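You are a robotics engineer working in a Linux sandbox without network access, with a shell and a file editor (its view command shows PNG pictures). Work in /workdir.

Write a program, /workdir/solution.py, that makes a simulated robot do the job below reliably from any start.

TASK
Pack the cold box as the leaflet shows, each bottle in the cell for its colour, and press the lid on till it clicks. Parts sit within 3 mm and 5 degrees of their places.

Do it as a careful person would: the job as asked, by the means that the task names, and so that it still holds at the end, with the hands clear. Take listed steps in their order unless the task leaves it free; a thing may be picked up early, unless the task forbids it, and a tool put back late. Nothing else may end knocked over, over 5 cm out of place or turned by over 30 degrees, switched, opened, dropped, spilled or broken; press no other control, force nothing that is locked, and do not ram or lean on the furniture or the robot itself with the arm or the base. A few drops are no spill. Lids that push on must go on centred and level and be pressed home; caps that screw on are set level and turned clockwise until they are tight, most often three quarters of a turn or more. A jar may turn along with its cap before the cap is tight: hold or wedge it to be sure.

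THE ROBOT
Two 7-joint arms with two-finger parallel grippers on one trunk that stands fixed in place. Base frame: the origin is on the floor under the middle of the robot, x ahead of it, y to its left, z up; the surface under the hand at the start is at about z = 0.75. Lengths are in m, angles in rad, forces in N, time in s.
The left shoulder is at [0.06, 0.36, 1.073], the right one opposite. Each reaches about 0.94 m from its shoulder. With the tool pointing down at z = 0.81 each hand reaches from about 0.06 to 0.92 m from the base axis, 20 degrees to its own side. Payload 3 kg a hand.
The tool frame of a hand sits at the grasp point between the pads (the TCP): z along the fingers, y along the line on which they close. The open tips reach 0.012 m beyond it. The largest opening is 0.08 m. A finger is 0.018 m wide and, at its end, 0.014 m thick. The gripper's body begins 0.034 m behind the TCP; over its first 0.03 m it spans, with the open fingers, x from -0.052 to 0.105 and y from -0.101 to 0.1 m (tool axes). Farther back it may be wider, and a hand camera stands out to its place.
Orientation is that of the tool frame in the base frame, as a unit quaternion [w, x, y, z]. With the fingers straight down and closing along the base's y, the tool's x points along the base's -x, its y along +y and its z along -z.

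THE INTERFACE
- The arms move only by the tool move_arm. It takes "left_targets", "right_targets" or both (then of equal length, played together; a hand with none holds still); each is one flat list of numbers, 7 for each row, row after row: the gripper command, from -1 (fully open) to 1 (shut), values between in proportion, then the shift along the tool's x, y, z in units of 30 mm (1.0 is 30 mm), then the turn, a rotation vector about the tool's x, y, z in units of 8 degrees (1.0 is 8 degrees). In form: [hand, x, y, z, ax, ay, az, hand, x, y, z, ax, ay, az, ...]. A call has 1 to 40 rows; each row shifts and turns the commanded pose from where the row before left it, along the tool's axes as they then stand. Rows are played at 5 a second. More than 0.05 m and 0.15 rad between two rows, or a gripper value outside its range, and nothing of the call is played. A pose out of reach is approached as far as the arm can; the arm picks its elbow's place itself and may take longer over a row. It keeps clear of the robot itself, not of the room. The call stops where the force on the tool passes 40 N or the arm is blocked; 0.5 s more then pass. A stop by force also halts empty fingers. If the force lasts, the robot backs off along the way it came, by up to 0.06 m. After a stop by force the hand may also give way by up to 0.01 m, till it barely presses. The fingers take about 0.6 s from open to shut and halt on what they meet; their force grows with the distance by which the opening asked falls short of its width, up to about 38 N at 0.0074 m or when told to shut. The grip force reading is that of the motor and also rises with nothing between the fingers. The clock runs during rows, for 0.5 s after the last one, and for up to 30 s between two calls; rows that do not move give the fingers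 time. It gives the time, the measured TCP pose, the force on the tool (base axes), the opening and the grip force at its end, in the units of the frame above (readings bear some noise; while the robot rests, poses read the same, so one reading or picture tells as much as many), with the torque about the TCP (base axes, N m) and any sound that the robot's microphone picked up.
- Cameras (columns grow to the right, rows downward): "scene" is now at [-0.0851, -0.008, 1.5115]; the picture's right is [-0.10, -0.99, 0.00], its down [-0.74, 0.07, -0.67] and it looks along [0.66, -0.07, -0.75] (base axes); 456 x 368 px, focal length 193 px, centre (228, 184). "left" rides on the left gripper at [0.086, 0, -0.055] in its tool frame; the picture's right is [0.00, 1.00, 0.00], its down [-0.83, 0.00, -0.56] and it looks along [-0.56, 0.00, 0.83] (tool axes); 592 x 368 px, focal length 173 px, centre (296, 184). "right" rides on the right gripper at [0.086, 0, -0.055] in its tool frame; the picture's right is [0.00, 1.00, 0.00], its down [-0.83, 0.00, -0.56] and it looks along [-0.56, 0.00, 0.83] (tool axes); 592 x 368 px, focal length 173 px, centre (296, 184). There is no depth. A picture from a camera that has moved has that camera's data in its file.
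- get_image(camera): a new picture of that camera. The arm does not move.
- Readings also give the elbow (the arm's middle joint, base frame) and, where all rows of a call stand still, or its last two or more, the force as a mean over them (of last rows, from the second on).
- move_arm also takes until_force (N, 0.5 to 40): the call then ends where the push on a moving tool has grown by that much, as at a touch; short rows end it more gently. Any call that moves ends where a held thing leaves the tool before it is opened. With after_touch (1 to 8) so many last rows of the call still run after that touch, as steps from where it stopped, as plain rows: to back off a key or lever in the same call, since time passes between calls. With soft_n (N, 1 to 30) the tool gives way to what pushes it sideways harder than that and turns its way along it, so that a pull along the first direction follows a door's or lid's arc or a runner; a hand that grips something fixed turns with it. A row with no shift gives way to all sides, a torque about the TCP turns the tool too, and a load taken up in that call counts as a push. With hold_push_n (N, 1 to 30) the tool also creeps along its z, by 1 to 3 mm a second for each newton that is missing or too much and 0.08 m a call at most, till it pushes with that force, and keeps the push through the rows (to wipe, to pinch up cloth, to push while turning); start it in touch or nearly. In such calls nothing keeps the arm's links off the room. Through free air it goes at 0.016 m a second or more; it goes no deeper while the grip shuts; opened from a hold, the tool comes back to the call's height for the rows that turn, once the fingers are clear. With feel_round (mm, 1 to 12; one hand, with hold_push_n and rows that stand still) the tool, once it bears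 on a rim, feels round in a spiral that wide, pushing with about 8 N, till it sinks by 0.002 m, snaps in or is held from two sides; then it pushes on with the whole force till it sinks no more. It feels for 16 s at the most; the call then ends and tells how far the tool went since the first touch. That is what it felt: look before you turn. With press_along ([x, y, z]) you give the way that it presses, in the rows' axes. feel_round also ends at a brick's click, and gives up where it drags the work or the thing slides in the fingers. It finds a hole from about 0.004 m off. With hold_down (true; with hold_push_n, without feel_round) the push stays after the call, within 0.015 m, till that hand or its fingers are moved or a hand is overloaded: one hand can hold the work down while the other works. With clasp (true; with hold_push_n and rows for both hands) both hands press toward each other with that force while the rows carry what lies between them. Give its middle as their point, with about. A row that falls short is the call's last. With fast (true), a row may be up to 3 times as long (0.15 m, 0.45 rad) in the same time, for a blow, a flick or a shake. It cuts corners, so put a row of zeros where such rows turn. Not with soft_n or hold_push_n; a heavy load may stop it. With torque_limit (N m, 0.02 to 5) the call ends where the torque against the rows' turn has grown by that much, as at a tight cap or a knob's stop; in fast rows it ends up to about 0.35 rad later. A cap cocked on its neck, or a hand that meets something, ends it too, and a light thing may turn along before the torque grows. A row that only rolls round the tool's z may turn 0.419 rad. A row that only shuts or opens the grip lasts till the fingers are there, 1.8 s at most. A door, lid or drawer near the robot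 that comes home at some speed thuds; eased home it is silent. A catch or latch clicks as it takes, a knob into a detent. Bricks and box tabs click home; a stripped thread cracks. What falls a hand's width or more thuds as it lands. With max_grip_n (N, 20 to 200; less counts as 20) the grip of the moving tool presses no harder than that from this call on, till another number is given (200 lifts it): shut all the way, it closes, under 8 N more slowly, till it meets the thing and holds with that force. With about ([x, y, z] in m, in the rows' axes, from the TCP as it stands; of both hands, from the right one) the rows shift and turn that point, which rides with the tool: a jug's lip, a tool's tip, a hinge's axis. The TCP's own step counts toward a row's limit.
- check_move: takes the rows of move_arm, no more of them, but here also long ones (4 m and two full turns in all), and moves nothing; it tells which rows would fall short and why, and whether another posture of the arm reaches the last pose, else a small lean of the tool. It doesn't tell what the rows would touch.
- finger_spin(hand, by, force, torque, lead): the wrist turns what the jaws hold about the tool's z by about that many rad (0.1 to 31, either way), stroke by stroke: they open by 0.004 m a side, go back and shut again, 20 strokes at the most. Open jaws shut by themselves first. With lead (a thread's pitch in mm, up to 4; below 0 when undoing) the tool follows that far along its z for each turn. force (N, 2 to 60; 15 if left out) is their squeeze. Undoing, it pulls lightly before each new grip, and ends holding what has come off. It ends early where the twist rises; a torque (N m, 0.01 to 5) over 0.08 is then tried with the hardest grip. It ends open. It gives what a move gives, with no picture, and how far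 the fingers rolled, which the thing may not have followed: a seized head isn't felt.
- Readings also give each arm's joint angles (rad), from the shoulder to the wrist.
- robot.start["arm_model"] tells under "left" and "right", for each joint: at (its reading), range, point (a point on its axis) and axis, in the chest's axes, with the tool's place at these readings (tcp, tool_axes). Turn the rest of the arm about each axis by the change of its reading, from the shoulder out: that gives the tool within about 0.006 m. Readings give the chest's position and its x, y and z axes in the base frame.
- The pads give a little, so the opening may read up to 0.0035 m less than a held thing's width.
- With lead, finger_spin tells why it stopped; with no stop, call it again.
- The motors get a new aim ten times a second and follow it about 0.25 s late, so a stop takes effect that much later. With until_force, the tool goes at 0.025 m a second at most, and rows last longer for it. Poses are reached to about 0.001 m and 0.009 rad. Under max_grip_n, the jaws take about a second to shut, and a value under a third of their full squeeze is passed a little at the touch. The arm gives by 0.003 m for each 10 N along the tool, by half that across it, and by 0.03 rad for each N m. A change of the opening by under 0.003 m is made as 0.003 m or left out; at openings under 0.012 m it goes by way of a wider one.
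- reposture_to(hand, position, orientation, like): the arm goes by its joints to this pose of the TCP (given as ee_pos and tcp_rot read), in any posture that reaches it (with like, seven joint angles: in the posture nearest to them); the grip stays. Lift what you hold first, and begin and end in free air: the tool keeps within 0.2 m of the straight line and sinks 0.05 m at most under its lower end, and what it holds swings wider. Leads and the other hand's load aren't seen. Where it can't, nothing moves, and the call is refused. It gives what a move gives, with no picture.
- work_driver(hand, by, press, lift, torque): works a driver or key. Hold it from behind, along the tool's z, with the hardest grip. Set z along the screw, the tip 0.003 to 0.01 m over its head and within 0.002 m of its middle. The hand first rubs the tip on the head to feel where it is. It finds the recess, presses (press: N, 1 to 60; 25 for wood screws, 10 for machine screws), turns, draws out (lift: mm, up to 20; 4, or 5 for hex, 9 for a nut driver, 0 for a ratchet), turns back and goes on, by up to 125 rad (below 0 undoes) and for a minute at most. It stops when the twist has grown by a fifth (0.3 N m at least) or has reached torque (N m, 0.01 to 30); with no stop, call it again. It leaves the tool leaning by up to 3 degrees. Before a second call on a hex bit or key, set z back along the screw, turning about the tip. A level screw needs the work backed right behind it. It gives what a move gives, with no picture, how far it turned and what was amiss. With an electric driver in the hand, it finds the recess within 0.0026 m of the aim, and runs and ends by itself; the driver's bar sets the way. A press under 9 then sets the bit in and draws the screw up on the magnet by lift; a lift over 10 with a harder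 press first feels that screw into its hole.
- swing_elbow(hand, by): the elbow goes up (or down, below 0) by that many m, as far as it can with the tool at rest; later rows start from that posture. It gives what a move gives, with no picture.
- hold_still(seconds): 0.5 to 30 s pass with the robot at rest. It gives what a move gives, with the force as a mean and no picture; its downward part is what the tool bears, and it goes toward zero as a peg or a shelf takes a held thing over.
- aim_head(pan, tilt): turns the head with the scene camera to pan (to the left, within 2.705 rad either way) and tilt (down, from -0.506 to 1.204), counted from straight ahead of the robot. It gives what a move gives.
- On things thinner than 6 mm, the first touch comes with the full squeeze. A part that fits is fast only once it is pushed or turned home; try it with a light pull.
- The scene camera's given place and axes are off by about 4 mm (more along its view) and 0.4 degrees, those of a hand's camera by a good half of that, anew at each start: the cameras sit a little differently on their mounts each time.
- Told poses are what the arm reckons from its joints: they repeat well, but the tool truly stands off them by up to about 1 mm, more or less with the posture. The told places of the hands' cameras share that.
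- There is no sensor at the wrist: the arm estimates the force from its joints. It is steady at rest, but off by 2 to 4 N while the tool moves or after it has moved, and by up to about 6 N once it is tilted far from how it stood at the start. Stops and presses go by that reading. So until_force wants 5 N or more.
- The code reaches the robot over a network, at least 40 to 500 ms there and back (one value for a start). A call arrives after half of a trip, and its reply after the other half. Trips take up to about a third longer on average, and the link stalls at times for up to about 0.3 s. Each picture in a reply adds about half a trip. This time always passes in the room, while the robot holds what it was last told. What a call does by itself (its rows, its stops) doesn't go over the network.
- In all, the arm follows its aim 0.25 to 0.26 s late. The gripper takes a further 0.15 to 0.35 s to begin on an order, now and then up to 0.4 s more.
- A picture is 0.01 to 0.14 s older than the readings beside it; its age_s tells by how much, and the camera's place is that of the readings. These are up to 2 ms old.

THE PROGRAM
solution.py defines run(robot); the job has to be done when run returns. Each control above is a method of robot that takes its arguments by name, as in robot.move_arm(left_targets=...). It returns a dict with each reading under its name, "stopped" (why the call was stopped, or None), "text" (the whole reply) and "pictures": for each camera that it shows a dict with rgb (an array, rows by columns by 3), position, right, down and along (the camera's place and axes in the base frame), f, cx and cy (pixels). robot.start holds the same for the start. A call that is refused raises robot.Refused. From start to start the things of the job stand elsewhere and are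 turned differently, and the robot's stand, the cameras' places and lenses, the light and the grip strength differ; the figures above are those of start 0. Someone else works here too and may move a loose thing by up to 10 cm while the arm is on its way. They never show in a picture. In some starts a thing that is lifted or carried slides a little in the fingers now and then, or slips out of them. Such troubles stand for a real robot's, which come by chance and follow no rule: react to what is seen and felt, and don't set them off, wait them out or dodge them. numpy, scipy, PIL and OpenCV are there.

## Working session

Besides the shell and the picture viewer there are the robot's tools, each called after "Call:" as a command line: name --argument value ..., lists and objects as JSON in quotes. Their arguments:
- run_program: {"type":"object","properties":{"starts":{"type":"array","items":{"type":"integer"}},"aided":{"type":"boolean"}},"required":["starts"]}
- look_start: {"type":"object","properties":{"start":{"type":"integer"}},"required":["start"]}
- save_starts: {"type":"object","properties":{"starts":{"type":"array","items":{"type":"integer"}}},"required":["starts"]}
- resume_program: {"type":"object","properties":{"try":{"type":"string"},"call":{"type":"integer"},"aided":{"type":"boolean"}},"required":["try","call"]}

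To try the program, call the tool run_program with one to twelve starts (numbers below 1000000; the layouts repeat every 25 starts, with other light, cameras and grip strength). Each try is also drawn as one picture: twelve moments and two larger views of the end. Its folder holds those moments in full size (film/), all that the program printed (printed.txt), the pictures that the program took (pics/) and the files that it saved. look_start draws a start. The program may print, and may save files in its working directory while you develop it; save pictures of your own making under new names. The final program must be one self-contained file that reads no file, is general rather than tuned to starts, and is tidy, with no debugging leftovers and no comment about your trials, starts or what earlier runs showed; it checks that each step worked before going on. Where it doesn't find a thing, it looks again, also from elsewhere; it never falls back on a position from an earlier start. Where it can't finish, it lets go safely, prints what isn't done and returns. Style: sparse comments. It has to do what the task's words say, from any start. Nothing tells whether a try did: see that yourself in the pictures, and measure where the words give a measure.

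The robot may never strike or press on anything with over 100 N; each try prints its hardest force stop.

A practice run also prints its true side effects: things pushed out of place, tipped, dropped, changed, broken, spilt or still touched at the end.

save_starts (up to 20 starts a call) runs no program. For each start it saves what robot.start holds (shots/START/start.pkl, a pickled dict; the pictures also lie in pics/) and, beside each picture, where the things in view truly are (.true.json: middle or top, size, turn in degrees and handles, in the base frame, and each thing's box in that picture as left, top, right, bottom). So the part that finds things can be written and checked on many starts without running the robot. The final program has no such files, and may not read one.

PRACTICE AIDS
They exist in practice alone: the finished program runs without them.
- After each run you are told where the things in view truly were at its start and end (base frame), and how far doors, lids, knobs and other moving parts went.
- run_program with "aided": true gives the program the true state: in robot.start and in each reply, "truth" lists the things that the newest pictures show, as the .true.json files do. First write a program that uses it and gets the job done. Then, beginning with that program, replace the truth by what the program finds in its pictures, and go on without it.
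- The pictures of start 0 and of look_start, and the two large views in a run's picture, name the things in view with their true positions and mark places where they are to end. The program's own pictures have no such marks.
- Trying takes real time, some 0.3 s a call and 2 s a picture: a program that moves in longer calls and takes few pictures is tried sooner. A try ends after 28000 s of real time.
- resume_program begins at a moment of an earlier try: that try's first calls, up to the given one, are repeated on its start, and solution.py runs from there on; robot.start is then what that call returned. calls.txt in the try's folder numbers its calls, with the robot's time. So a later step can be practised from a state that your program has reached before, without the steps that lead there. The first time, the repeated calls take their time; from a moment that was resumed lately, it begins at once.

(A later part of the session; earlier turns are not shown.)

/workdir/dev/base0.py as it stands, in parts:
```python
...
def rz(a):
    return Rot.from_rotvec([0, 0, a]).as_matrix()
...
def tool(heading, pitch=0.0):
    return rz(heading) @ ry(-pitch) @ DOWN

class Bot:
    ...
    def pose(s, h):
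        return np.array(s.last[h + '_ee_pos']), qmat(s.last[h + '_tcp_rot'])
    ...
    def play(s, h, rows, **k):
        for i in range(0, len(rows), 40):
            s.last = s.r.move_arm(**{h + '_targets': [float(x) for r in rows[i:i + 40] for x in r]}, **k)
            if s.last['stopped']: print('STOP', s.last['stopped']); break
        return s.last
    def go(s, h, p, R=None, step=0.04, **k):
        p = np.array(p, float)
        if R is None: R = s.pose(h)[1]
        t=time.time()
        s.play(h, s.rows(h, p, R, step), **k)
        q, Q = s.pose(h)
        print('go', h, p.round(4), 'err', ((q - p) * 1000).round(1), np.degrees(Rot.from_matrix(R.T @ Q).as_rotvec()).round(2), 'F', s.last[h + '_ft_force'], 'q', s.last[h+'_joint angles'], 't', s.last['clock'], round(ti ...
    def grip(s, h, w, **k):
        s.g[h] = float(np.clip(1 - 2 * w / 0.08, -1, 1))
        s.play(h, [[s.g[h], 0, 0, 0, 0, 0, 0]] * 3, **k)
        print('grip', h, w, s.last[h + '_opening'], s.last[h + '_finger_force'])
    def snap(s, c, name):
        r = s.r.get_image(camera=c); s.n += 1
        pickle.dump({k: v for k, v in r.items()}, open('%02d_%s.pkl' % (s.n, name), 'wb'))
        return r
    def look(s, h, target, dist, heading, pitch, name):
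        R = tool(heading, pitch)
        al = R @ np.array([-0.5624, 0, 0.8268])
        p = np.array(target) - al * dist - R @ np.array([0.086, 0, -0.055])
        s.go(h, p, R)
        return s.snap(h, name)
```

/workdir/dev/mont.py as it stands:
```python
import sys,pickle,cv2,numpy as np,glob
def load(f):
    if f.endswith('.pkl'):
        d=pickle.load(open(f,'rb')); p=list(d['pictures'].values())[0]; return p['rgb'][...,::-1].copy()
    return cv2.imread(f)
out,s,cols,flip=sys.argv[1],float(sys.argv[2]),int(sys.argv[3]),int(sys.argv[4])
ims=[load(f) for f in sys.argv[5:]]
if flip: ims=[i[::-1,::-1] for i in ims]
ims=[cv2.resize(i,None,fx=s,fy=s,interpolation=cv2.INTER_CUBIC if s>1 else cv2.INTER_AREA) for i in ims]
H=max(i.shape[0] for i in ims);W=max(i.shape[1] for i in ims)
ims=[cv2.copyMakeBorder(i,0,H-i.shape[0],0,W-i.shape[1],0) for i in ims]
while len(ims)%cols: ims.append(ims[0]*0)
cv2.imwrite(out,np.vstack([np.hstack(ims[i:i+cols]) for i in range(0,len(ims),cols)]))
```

View /workdir/v/a.png

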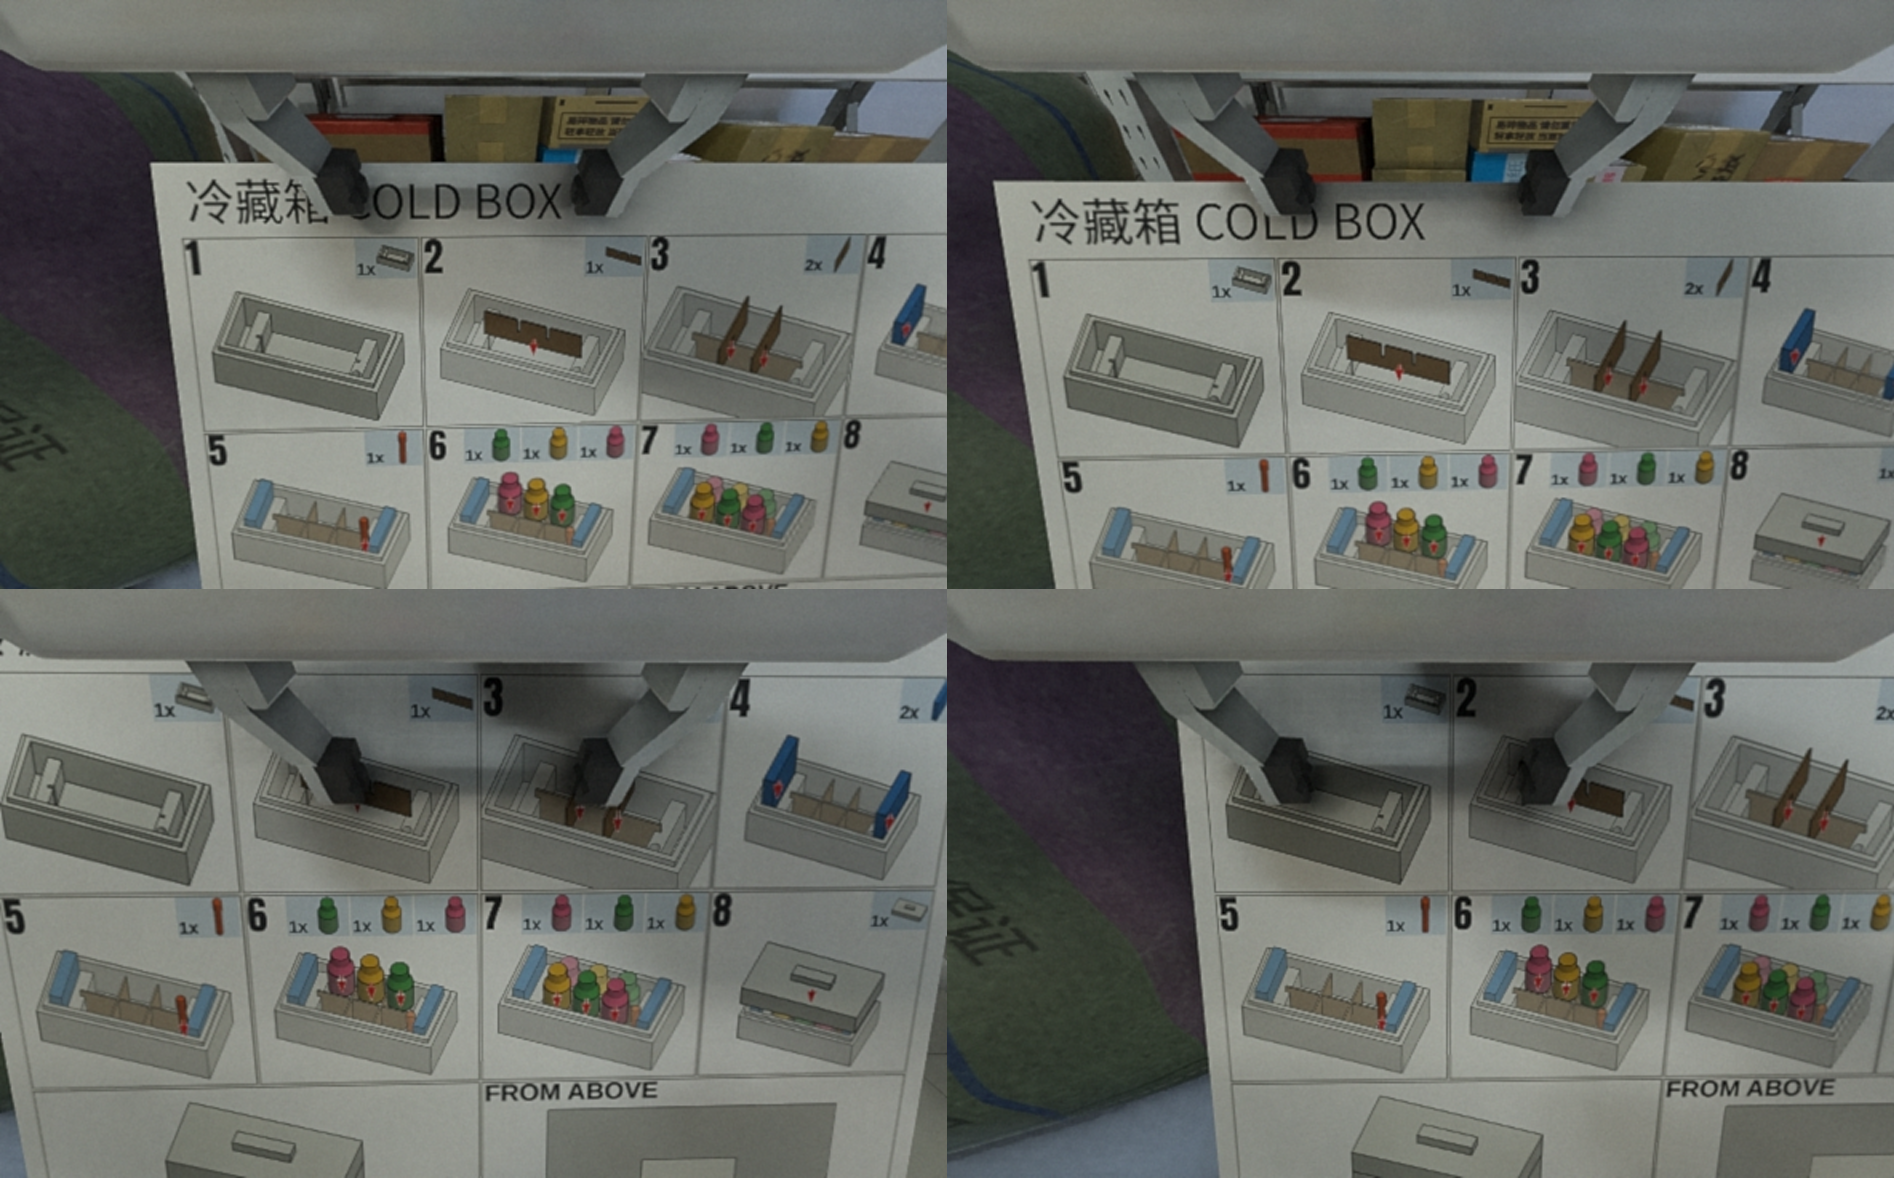

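View /workdir/v/b.png

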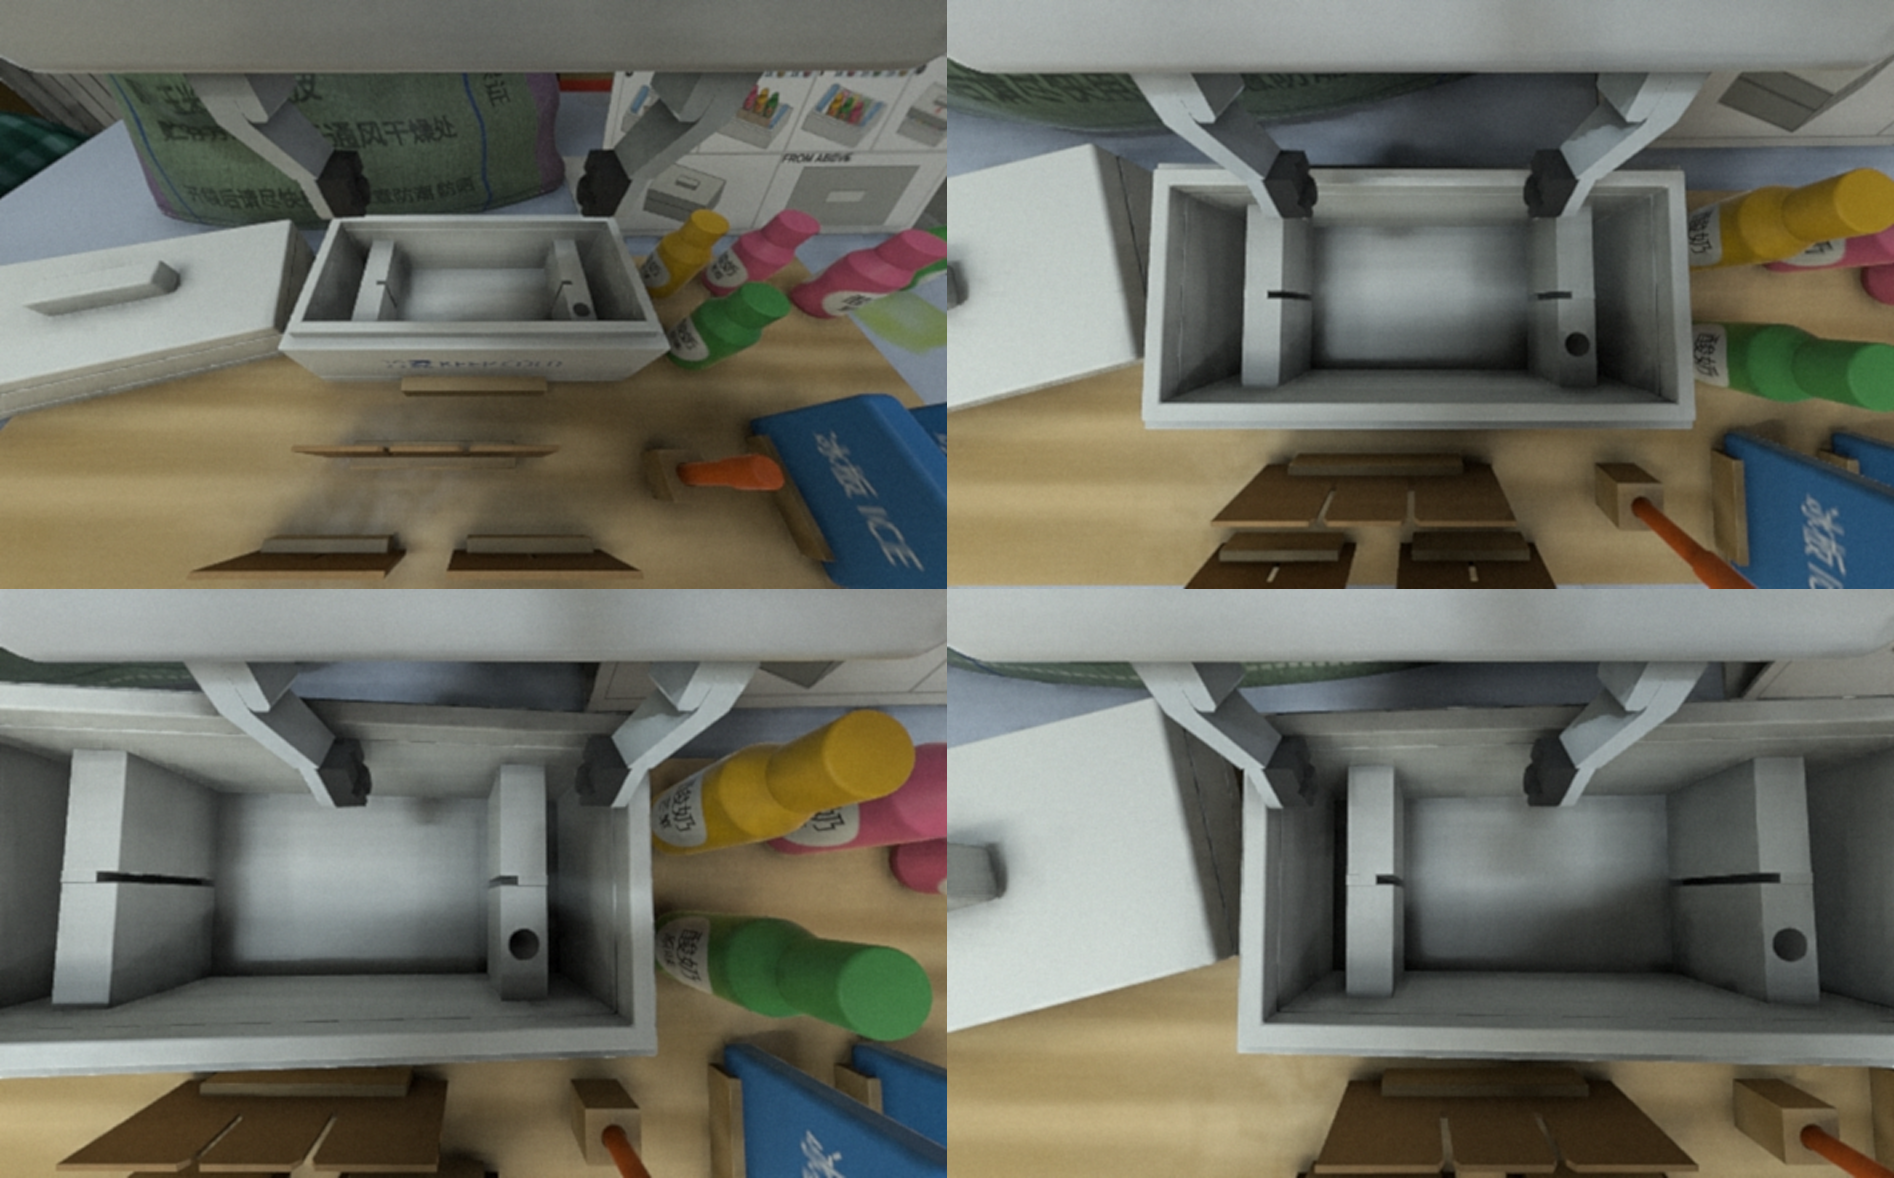

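View /workdir/v/c.png

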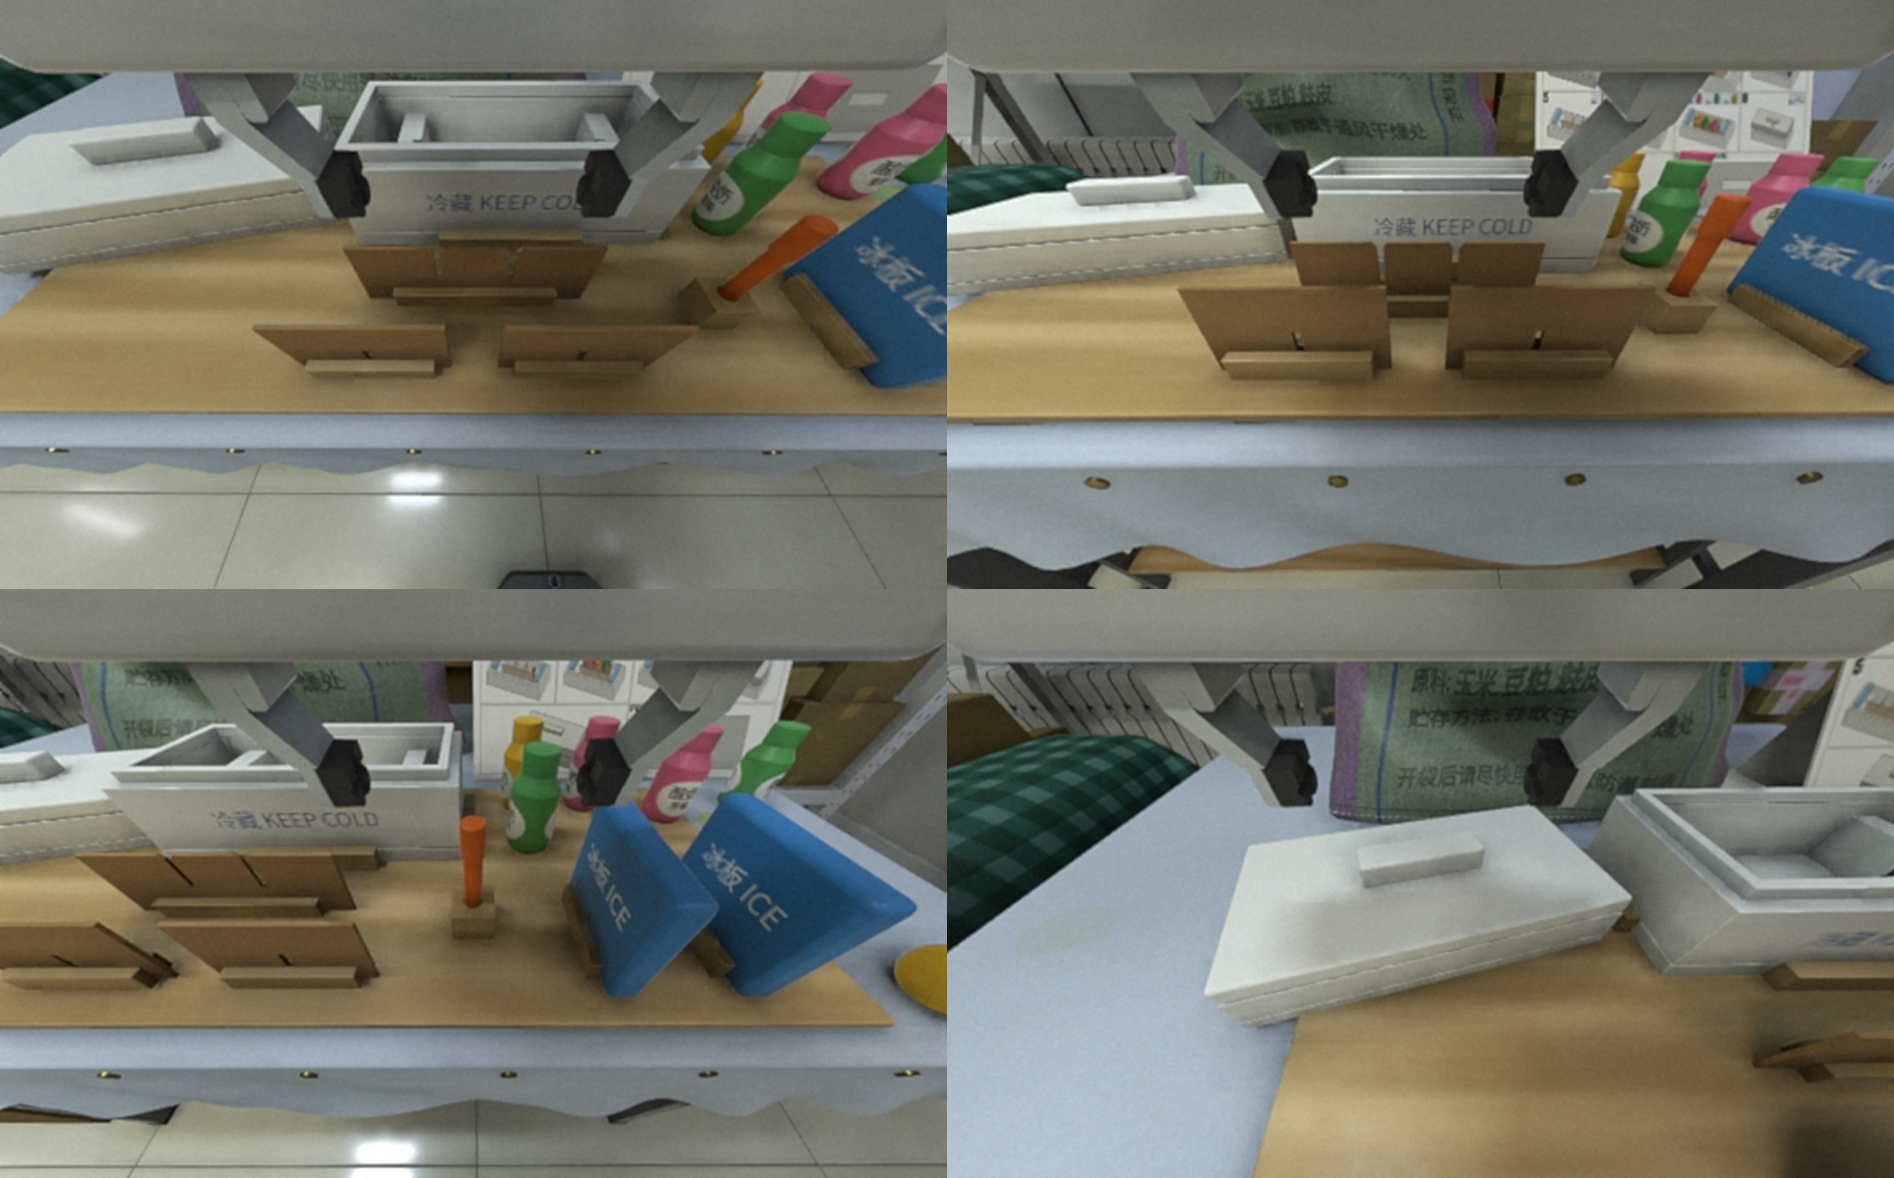

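```bash
cd /workdir && cat > dev/e2.py <<'E'
def run(robot):
    b = Bot(robot)
    T = {}
    for t in robot.start['truth']:
        T.setdefault(t['name'], []).append(t)
    box = T['cold box'][0]; a = np.radians(box['yaw']); o = np.array([*box['centre'][:2], 0.]); B = rz(a)
    W = lambda x, y, z: o + B @ np.array([x, y, z])
    hd = a + np.pi / 2
    b.go('right', [0.5, -0.12, 1.05], tool(0))
    b.look('left', [0.5, -0.12, 1.08], 0.30, -np.pi/2, 0.9, 'hand')
    b.go('right', [0.5, -0.10, 1.05], tool(np.pi/2)); b.snap('left', 'hand')
    b.go('right', [0.5, -0.10, 1.05], tool(-np.pi/2)); b.snap('left', 'hand')
    b.grip('right', 0.0); b.snap('left', 'hand'); b.snap('right', 'shut')
    b.grip('right', 0.03); b.snap('right', 'half')
    b.grip('right', 0.08)
    b.go('right', [0.45, -0.35, 1.1], tool(0))
    b.go('left', W(0, -0.1, 1.0), tool(hd))
    r = robot.check_move(left_targets=[-1, -15, 0, 0, 0, 0, 0, -1, 0, 0, 3, 0, 0, 0]); print(r)
    r = robot.check_move(left_targets=[-1, -1, 0, 0, 0, 0, 0, -1, 0, 0, 3, 0, 0, 0]); print(r)
    for x, y, z, h in [(0, 0.02, 0.93, 0), (0, 0.02, 0.87, 0), (0.08, 0.03, 0.87, 0), (-0.08, 0.03, 0.87, 0), (0, 0, 0.9, 0.8), (-0.03, 0, 0.9, 1.57), (0.05, 0, 0.88, 1.57), (0, 0, 0.9, -0.8),
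                       (0.03, 0, 0.9, -1.57), (-0.05, 0, 0.88, -1.57), (-0.03, -0.03, 0.9, 0), (-0.03, -0.09, 0.87, 0), (-0.03, -0.14, 0.86, 0), (-0.03, -0.15, 0.87, 1.57), (0.145, -0.137, 0.89, 1.57), (0.145, -0.137, 0.88, 0),
                       (0.235, -0.147, 0.89, 0), (0.2, -0.05, 0.9, 0), (-0.3, 0.0, 0.92, 0), (-0.3, -0.05, 0.87, 0), (-0.3, 0, 0.88, -0.8),(-0.28, 0, 0.88, -1.5)]:
        b.go('left', W(x, y, z), tool(hd + h)); b.snap('left', 'v')
    p = W(0, 0, 0.9); R = tool(hd + 1.57)
    for k in range(3):
        for i in range(4):
            b.go('left', p, R)
        b.play('left', [[-1, 0, 0, 0, 0, 0, 0]] * 5); print('still', (b.pose('left')[0] - p) * 1000)
        p = p + [0.001, 0.0005, -0.01]
    for i in range(6):
        p0 = b.pose('left')[0]
        b.play('left', [[-1, 0.01, 0, 0, 0, 0, 0]]); print('step .3mm', ((b.pose('left')[0] - p0) * 1000).round(2), b.last['left_tcp_rot'])
    print(b.last['text'])
E
cat dev/base0.py dev/e2.py > solution.py
```

```text
(no output)
```

Call:
run_program --starts '[10]' --aided true

```text
start 10: the program ran to its end; ended at 114 s after 82 calls; force stops 0; side effects: none; picture: runs/004_start10/film.png
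truly, at the start (base frame, m): long divider middle [0.521, 0.18, 0.787], turned -90.0 degrees; short divider middle [0.465, 0.245, 0.787], turned -90.0 degrees; short divider middle [0.465, 0.115, 0.787], turned -90.0 degrees; ice pack middle [0.498, -0.085, 0.802], turned -90.0 degrees; ice pack middle [0.498, -0.165, 0.802], turned -90.0 degrees; pink yoghurt bottle middle [0.686, -0.125, 0.805], turned -90.0 degrees; yellow yoghurt bottle middle [0.455, -0.319, 0.771], turned -179.0 degrees; green yoghurt bottle middle [0.608, -0.05, 0.805], turned -90.0 degrees; yellow yoghurt bottle middle [0.686, -0.05, 0.805], turned -90.0 degrees; green yoghurt bottle middle [0.701, -0.33, 0.796], turned 42.0 degrees; pink yoghurt bottle middle [0.661, -0.209, 0.805], turned -179.0 degrees; temperature logger middle [0.508, 0.005, 0.803], turned -90.0 degrees; cold box lid middle [0.639, 0.458, 0.795], turned 104.0 degrees; cold box middle [0.645, 0.15, 0.801], turned -90.0 degrees; packing board middle [0.583, 0.15, 0.767], turned -90.0 degrees; cold box leaflet middle [0.861, -0.201, 0.883], turned -89.0 degrees
truly, at the end (base frame, m): long divider middle [0.521, 0.18, 0.787], turned -90.0 degrees; short divider middle [0.465, 0.245, 0.787], turned -90.0 degrees; short divider middle [0.465, 0.115, 0.787], turned -90.0 degrees; ice pack middle [0.498, -0.085, 0.802], turned -90.0 degrees; ice pack middle [0.498, -0.165, 0.802], turned -90.0 degrees; pink yoghurt bottle middle [0.686, -0.125, 0.805], turned -90.0 degrees; yellow yoghurt bottle middle [0.455, -0.319, 0.771], turned -179.0 degrees; green yoghurt bottle middle [0.608, -0.05, 0.805], turned -90.0 degrees; yellow yoghurt bottle middle [0.686, -0.05, 0.805], turned -90.0 degrees; green yoghurt bottle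 middle [0.701, -0.33, 0.796], turned 42.0 degrees; pink yoghurt bottle middle [0.661, -0.209, 0.805], turned -179.0 degrees; temperature logger middle [0.508, 0.005, 0.803], turned -90.0 degrees; cold box lid middle [0.639, 0.458, 0.795], turned 104.0 degrees; cold box middle [0.645, 0.15, 0.801], turned -90.0 degrees; packing board middle [0.583, 0.15, 0.767], turned -90.0 degrees; woven sack middle [0.942, 0.255, 1.122]
 [-1.7, -0.8, 1.6] q [0.344, 0.431, 0.0, 1.941, 0.003, 0.766, 1.915] t 94.8 0.8
still [0.6 0.1 0.3]
go left [0.646  0.1505 0.89  ] err [-0.3  0.2  0.9] [0.08 0.24 0.28] F [-1.3, 0.0, 0.2] q [0.342, 0.447, 0.0, 1.944, 0.003, 0.747, 1.904] t 97.6 1.3
go left [0.646  0.1505 0.89  ] err [ 0.8  0.4 -0.7] [-0.   -0.32 -0.21] F [-1.7, -0.7, 0.9] q [0.347, 0.454, -0.005, 1.936, -0.003, 0.752, 1.92] t 98.6 1.7
go left [0.646  0.1505 0.89  ] err [-1.  -0.5 -0.7] [0.   0.16 0.36] F [-2.9, -0.8, 1.5] q [0.344, 0.45, 0.0, 1.944, 0.003, 0.745, 1.906] t 99.5 1.2
go left [0.646  0.1505 0.89  ] err [0.1 0.1 0.7] [-0.   -0.32 -0.21] F [-2.7, 0.2, 1.4] q [0.349, 0.45, -0.005, 1.937, -0.003, 0.756, 1.92] t 100.5 1.1
still [0.1 0.2 0.6]
go left [0.647 0.151 0.88 ] err [-0.1 -0.3 -0.4] [-0.49  0.32 -0.21] F [-2.2, -0.5, 2.6] q [0.34, 0.475, 0.0, 1.932, 0.012, 0.742, 1.906] t 103.3 1.1
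go left [0.647 0.151 0.88 ] err [0.4 0.  0.8] [ 0.32 -0.16  0.12] F [-1.7, -0.2, 3.3] q [0.347, 0.469, -0.005, 1.939, -0.003, 0.73, 1.913] t 104.3 1.6
go left [0.647 0.151 0.88 ] err [ 0.4 -0.1 -0.4] [-0.24 -0.08  0.28] F [-0.7, -0.6, 1.9] q [0.346, 0.475, -0.003, 1.934, 0.002, 0.737, 1.908] t 105.4 0.8
go left [0.647 0.151 0.88 ] err [-0.3  0.   0.2] [ 0.24 -0.08 -0.37] F [-2.2, -0.4, -0.3] q [0.349, 0.468, -0.007, 1.943, -0.002, 0.728, 1.92] t 106.4 1.3
still [-0.3  0.1  0.2]
step .3mm [0. 0. 0.] [-0.002, 0.709, -0.705, 0.001]
step .3mm [0. 0. 0.] [-0.002, 0.709, -0.705, 0.001]
step .3mm [ 0.2 -1.2  0.2] [-0.002, 0.709, -0.705, 0.001]
step .3mm [0.1 0.1 0. ] [-0.002, 0.709, -0.705, 0.001]
step .3mm [0. 0. 0.] [-0.002, 0.709, -0.705, 0.001]
step .3mm [ 0.  -0.9 -0.2] [-0.002, 0.709, -0.705, 0.001]
clock: 114.0
left_ee_pos: [0.647, 0.1491, 0.8802]
left_tcp_rot: [-0.002, 0.709, -0.705, 0.001]
left_ft_force: [-0.6, 0.3, 0.6]
left_torque: [0.01, 0.11, -0.25]
left_opening: 0.0802
left_finger_force: 0.1
left_joint angles: [0.351, 0.471, -0.007, 1.937, -0.002, 0.73, 1.923]
left_elbow: [0.264, 0.2859, 1.3169]
right_ee_pos: [0.4898, -0.1504, 1.0602]
right_tcp_rot: [0.0, 0.589, 0.808, 0.001]
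right_ft_force: [-0.7, 0.6, 0.7]
right_torque: [0.0, -0.03, -0.15]
right_opening: 0.0798
right_finger_force: 0.1
right_joint angles: [2.323, -1.714, -1.052, 2.187, -1.382, 2.075, -3.644]
right_elbow: [0.3301, -0.5441, 1.068]
left joints allow a turn about the tool's z of: [6.109, -0.698]
chest position: [0.0, -0.0001, 1.0728]
chest axes: [[1.0, 0.0, 0.0], [0.0, 1.0, 0.0], [0.0, 0.0, 1.0]]
head pan, tilt: [0.155, 0.85]
```

```bash
cd /workdir && R=runs/004_start10; head -22 $R/printed.txt | cut -c1-1100;  python3 dev/mont.py v/a.png 1.5 2 1 $R/0[1-6]*.pkl
```

```text
go right [ 0.5  -0.12  1.05] err [-0.2  0.2 -0.3] [ 0.   -0.11  0.  ] F [-0.6, 0.1, 1.2] q [0.237, -0.119, 0.257, 2.26, 0.037, 0.995, 0.473] t 1.8 2.1
go left [0.5    0.0826 1.1352] err [-0.5 -0.1  0.4] [-0.04 -0.08  0.29] F [-5.8, -1.2, 3.8] q [0.726, -0.267, -0.344, 2.347, 0.984, 0.925, -1.777] t 5.3 4.3
go right [ 0.5  -0.1   1.05] err [ 0.  -0.1 -0.1] [-0.08  0.08 -0.16] F [0.8, -0.3, 0.6] q [0.325, -0.086, 0.206, 2.224, 0.019, 1.004, -1.054] t 9.1 3.1
go right [ 0.5  -0.1   1.05] err [ 0.   0.2 -0.2] [-0.    0.32  0.  ] F [-1.0, 1.1, 0.1] q [2.243, -1.185, -1.292, 2.131, -1.098, 1.583, -3.423] t 17.7 7.1
grip right 0.0 0.0 17.4
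grip right 0.03 0.03 0.0
grip right 0.08 0.0798 0.2
go right [ 0.45 -0.35  1.1 ] err [ 39.  199.1 -40.3] [-0.24  0.   72.02] F [-0.1, -0.2, 0.6] q [2.325, -1.728, -1.047, 2.19, -1.389, 2.08, -3.646] t 27.4 1.8
go left [0.545 0.15  1.   ] err [0.  0.1 0.5] [-0.11  0.11  0.  ] F [-0.6, -0.6, -0.5] q [0.389, 0.028, 0.019, 2.227, -0.002, 0.888, 0.41] t 31.1 3.0
{'stopped': None, 'text': 'left hand would fall short: row 1, 2 (row 1: the arm is stretched; short by 0.169 m and 0.0 rad; no clear posture reaches the last pose from here)', 'left hand would fall short': 'row 1, 2 (row 1: the arm is stretched; short by 0.169 m and 0.0 rad; no clear posture reaches the last pose from here)', 'truth': [{'name': 'long divider', 'centre': [0.521, 0.18, 0.787], 'size': [0.166, 0.003, 0.056], 'yaw': -90.0, 'tilt': 0, 'foot_top_z': [0.759, 0.815]}, {'name': 'short divider', 'centre': [0.465, 0.245, 0.787], 'size': [0.099, 0.003, 0.056], 'yaw': -90.0, 'tilt': 0, 'foot_top_z': [0.759, 0.815]}, {'name': 'short divider', 'centre': [0.465, 0.115, 0.787], 'size': [0.099, 0.003, 0.056], 'yaw': -90.0, 'tilt': 0, 'foot_top_z': [0.759, 0.815]}, {'name': 'ice pack', 'centre': [0.498, -0.085, 0.802], 'size': [0.02, 0.098, 0.086], 'yaw': -90.0, 'tilt': 0, 'foot_top_z': [0.759, 0.845]}, {'name': 'ice pack', 'centre': [0.498, -0.165, 0.802], 'size': [0.02, 0.098, 0.086], 'yaw': -90.0, 'tilt': 0, 'foot_top_z': [0.759, 0.845]}, {'name': 'pink yoghurt bottle', 'centre': [0
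{'stopped': None, 'text': 'every row is in reach', 'every row is in reach': '', 'truth': [{'name': 'long divider', 'centre': [0.521, 0.18, 0.787], 'size': [0.166, 0.003, 0.056], 'yaw': -90.0, 'tilt': 0, 'foot_top_z': [0.759, 0.815]}, {'name': 'short divider', 'centre': [0.465, 0.245, 0.787], 'size': [0.099, 0.003, 0.056], 'yaw': -90.0, 'tilt': 0, 'foot_top_z': [0.759, 0.815]}, {'name': 'short divider', 'centre': [0.465, 0.115, 0.787], 'size': [0.099, 0.003, 0.056], 'yaw': -90.0, 'tilt': 0, 'foot_top_z': [0.759, 0.815]}, {'name': 'ice pack', 'centre': [0.498, -0.085, 0.802], 'size': [0.02, 0.098, 0.086], 'yaw': -90.0, 'tilt': 0, 'foot_top_z': [0.759, 0.845]}, {'name': 'ice pack', 'centre': [0.498, -0.165, 0.802], 'size': [0.02, 0.098, 0.086], 'yaw': -90.0, 'tilt': 0, 'foot_top_z': [0.759, 0.845]}, {'name': 'pink yoghurt bottle', 'centre': [0.686, -0.125, 0.805], 'size': [0.043, 0.043, 0.092], 'yaw': -90.0, 'tilt': 0, 'foot_top_z': [0.759, 0.851]}, {'name': 'yellow yoghurt bottle', 'centre': [0.455, -0.319, 0.771], 'size': [0.043, 0.043, 0.092], 'yaw': -179.0, 'tilt': 90, 'foot_top_z':
go left [0.665 0.15  0.93 ] err [-0.5 -0.8 -0.7] [-0.11  0.23  0.  ] F [-1.2, 0.1, 2.3] q [0.339, 0.436, -0.003, 1.845, 0.002, 0.866, 0.335] t 33.2 1.5
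go left [0.665 0.15  0.87 ] err [0.5 0.6 0.8] [ 0.23 -0.34  0.  ] F [-1.7, 0.3, 2.3] q [0.333, 0.531, 0.0, 1.868, 0.003, 0.738, 0.33] t 34.8 1.5
go left [0.675 0.07  0.87 ] err [ 0.1 -0.2 -0.5] [-0.34 -0.23 -0.11] F [-1.3, -0.8, 0.0] q [0.431, 0.639, 0.012, 1.682, -0.019, 0.82, 0.456] t 36.6 1.5
go left [0.675 0.23  0.87 ] err [-0.2 -0.7 -1.1] [0.11 0.23 0.23] F [-0.4, -0.6, -1.1] q [0.225, 0.506, -0.017, 1.913, 0.016, 0.728, 0.195] t 38.9 2.1
go left [0.645 0.15  0.9  ] err [0.4 0.  0.6] [-0.09  0.21 -0.17] F [-2.6, -0.1, 0.6] q [0.466, 0.436, -0.131, 1.936, 0.082, 0.778, 1.093] t 41.6 2.4
go left [0.645 0.18  0.9  ] err [ 0.4  0.7 -0.4] [0.24 0.24 0.04] F [-1.1, -0.1, 1.8] q [0.55, 0.422, -0.265, 1.979, 0.161, 0.756, 1.759] t 44.0 2.5
go left [0.645 0.1   0.88 ] err [-0.1 -0.7  0. ] [ 0.08 -0.41  0.12] F [-1.0, 0.4, -1.7] q [0.667, 0.532, -0.265, 1.859, 0.182, 0.777, 1.874] t 45.8 1.1
go left [0.645 0.15  0.9  ] err [ 0.1  0.5 -0.7] [ 0.09  0.21 -0.04] F [0.3, -1.5, -1.9] q [0.216, 0.438, 0.134, 1.937, -0.082, 0.775, -0.403] t 50.8 4.4
go left [0.645 0.12  0.9  ] err [-0.7 -0.6  0.1] [0.16 0.   0.05] F [-0.5, 0.0, 2.8] q [0.134, 0.476, 0.274, 1.89, -0.171, 0.799, -1.07] t 53.1 1.4
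go left [0.645 0.2   0.88 ] err [ 1.   0.4 -0.5] [ 0.08 -0.24 -0.12] F [-2.4, -0.3, 1.3] q [0.023, 0.447, 0.25, 2.0, -0.159, 0.714, -1.199] t 54.9 1.1
go left [0.615 0.18  0.9  ] err [0.4 0.5 0.5] [ 0.   -0.11 -0.11] F [-0.3, 1.2, 0.6] q [0.295, 0.335, 0.017, 2.094, -0.01, 0.71, 0.321] t 58.7 2.4
```

View /workdir/v/a.png

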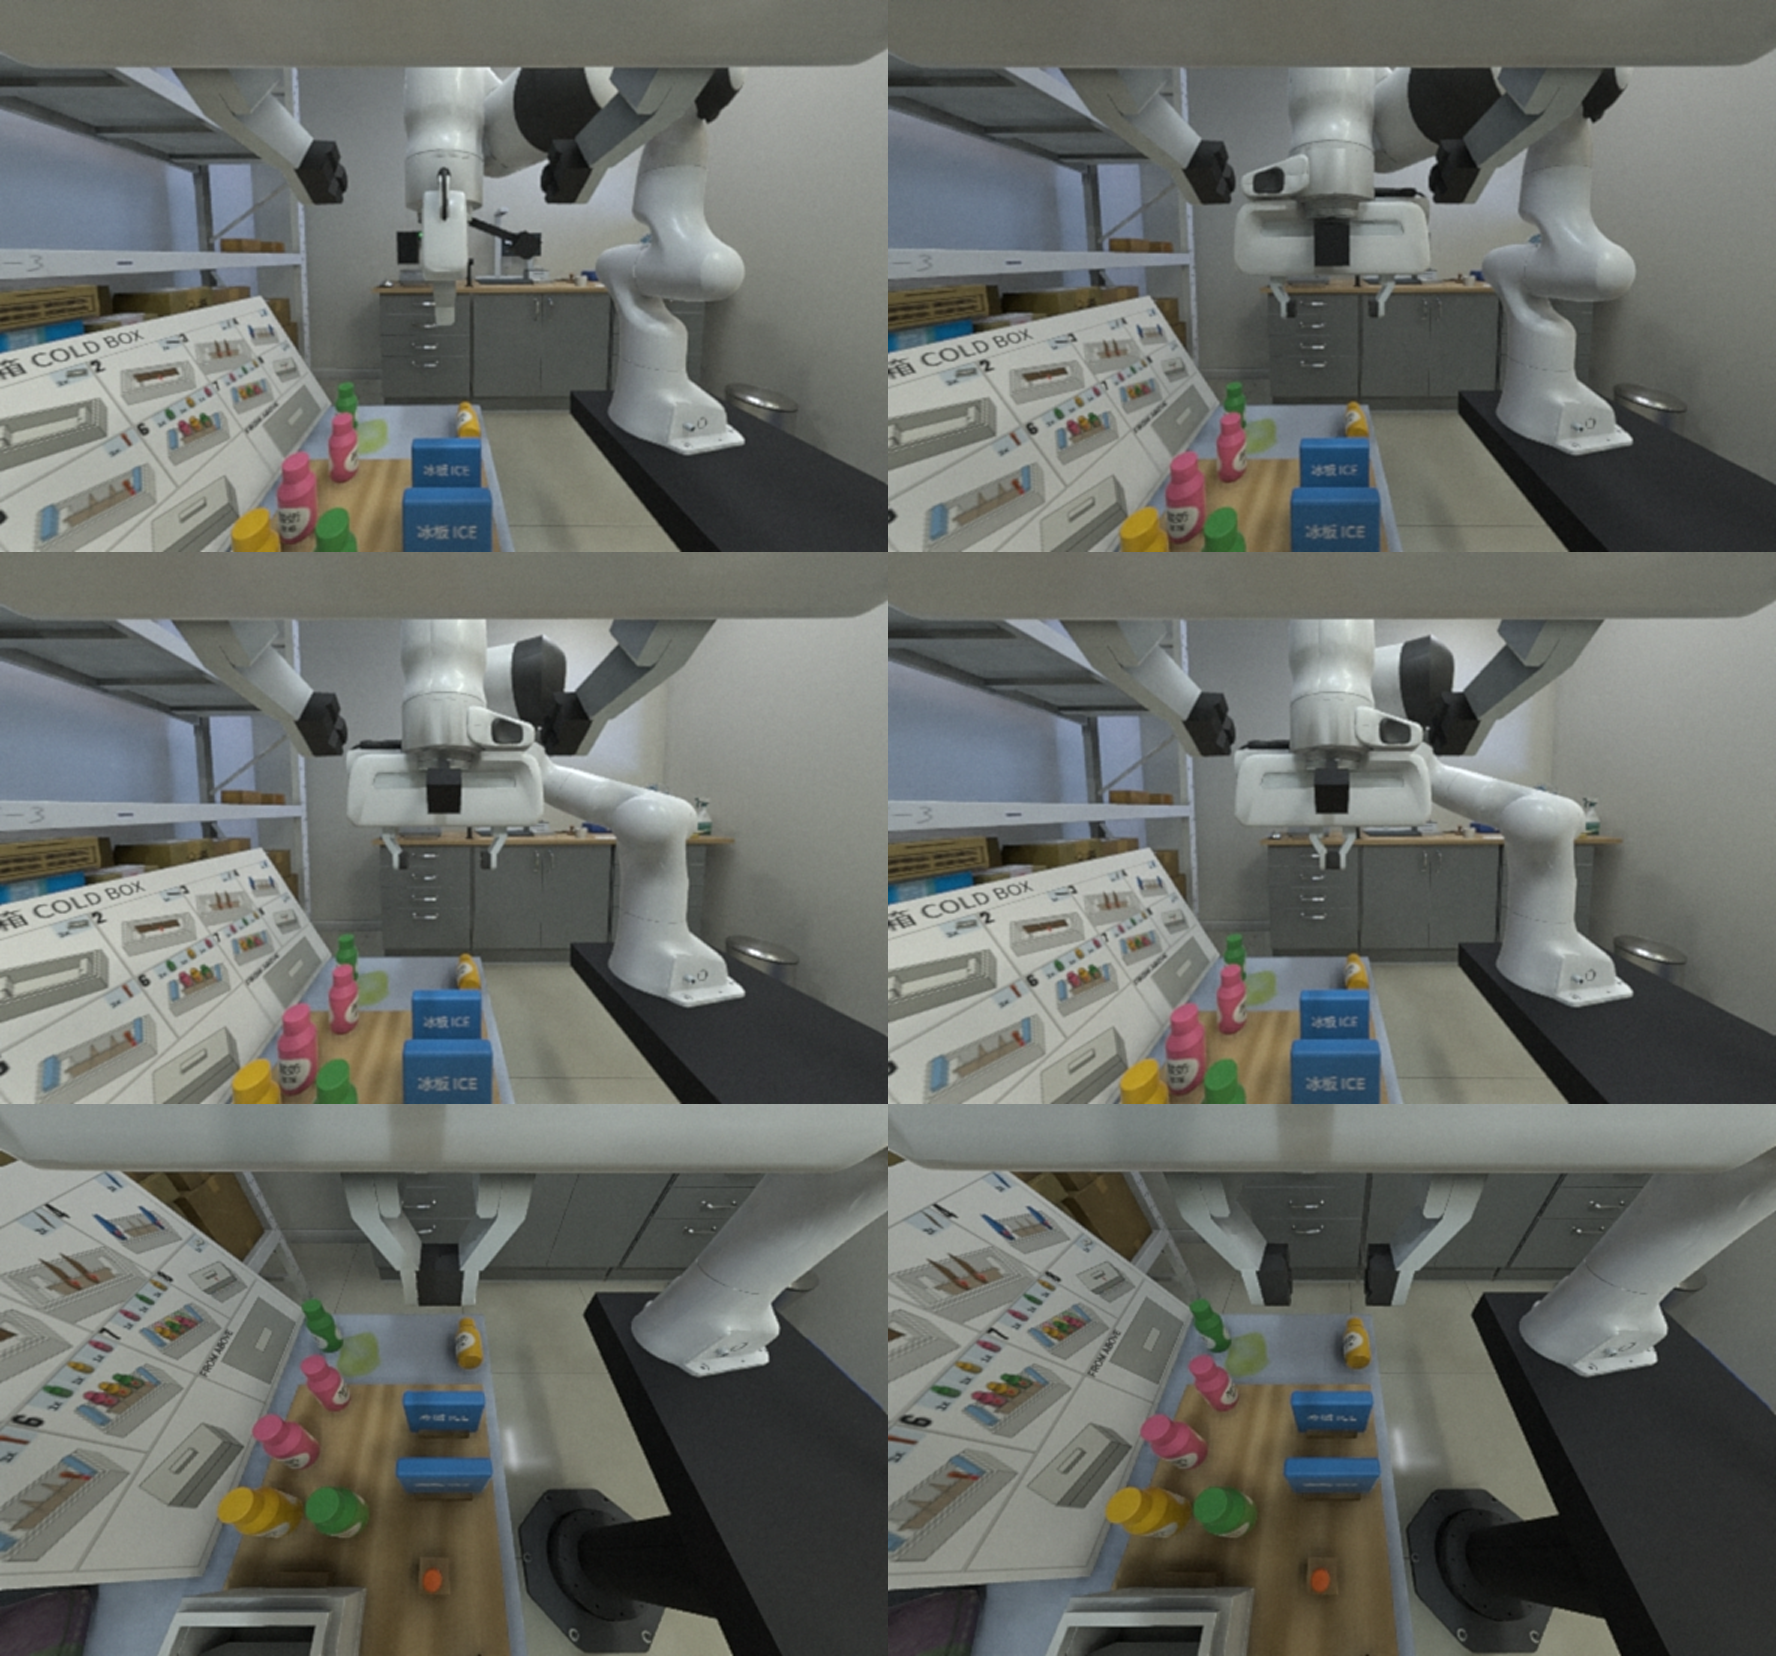

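```bash
cd /workdir && cat > dev/e3.py <<'E'
def run(robot):
    b = Bot(robot); h='left'
    C = list(b.pose(h))
    def to(p, R, n=None, tag='', tail=0, **k):
        rv = Rot.from_matrix(C[1].T @ R).as_rotvec()
        n = n or int(max(1, np.ceil(np.linalg.norm(p - C[0]) / .04), np.ceil(np.linalg.norm(rv) / .13)))
        out = []; d = (p - C[0]) / n; dR = Rot.from_rotvec(rv / n).as_matrix(); Q = C[1]
        for i in range(n):
            out.append([-1, *(Q.T @ d / 0.03), *(rv / n / np.radians(8))]); Q = Q @ dR
        out += [[-1,0,0,0,0,0,0]]*tail
        b.play(h, out, **k); C[0] = p.copy(); C[1] = R.copy()
        q, Q = b.pose(h)
        if tag: print(tag, ((q - p0) * 1000).round(1), 'err', ((q - p) * 1000).round(1), np.degrees(Rot.from_matrix(Q @ R.T).as_rotvec()).round(2), b.last[h+'_joint angles'], b.last[h+'_ft_force'])
    p0 = np.array([0.645, 0.15, 0.93]); R0 = tool(1.57)
    to(p0, R0, tag='arrive')
    to(p0, R0, tag='still', tail=5)
    for ax in range(3):
        for s in (1, -1):
            d = np.zeros(3); d[ax] = s * 0.005
            to(p0 + d, R0); to(p0, R0, tag='from %d %d' % (ax, s))
    for ax in range(2):
        for s in (1, -1):
            d = np.zeros(3); d[ax] = s * 0.0015
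            to(p0 + d, R0); to(p0, R0, tag='from1.5 %d %d' % (ax, s))
    for i in range(1, 9): to(p0 + [0, 0.0003 * i, 0], R0, tag='y%d' % i)
    for i in range(7, -1, -1): to(p0 + [0, 0.0003 * i, 0], R0, tag='y%d' % i)
    for i in range(1, 7): to(p0 + [0.0003 * i, 0, 0], R0, tag='x%d' % i)
    to(p0, R0)
    for i in range(1, 7): to(p0, rz(0.003 * i) @ R0, tag='yaw%d' % i)
    to(p0, R0)
    for i in range(1, 7): to(p0 + [0, 0.0003 * i, -0.003 * i], R0, tag='down%d' % i)
    to(p0, R0)
    for i in range(1, 5): to(p0 + [0, 0.0003 * i, -0.005 * i], R0, n=10, tag='slow%d' % i)
    to(p0, R0)
    for i in range(1, 5): to(p0 + [0, 0.0003 * i, -0.005 * i], R0, n=2, tag='uf%d' % i, until_force=8)
E
cat dev/base0.py dev/e3.py > solution.py
```

```text
(no output)
```

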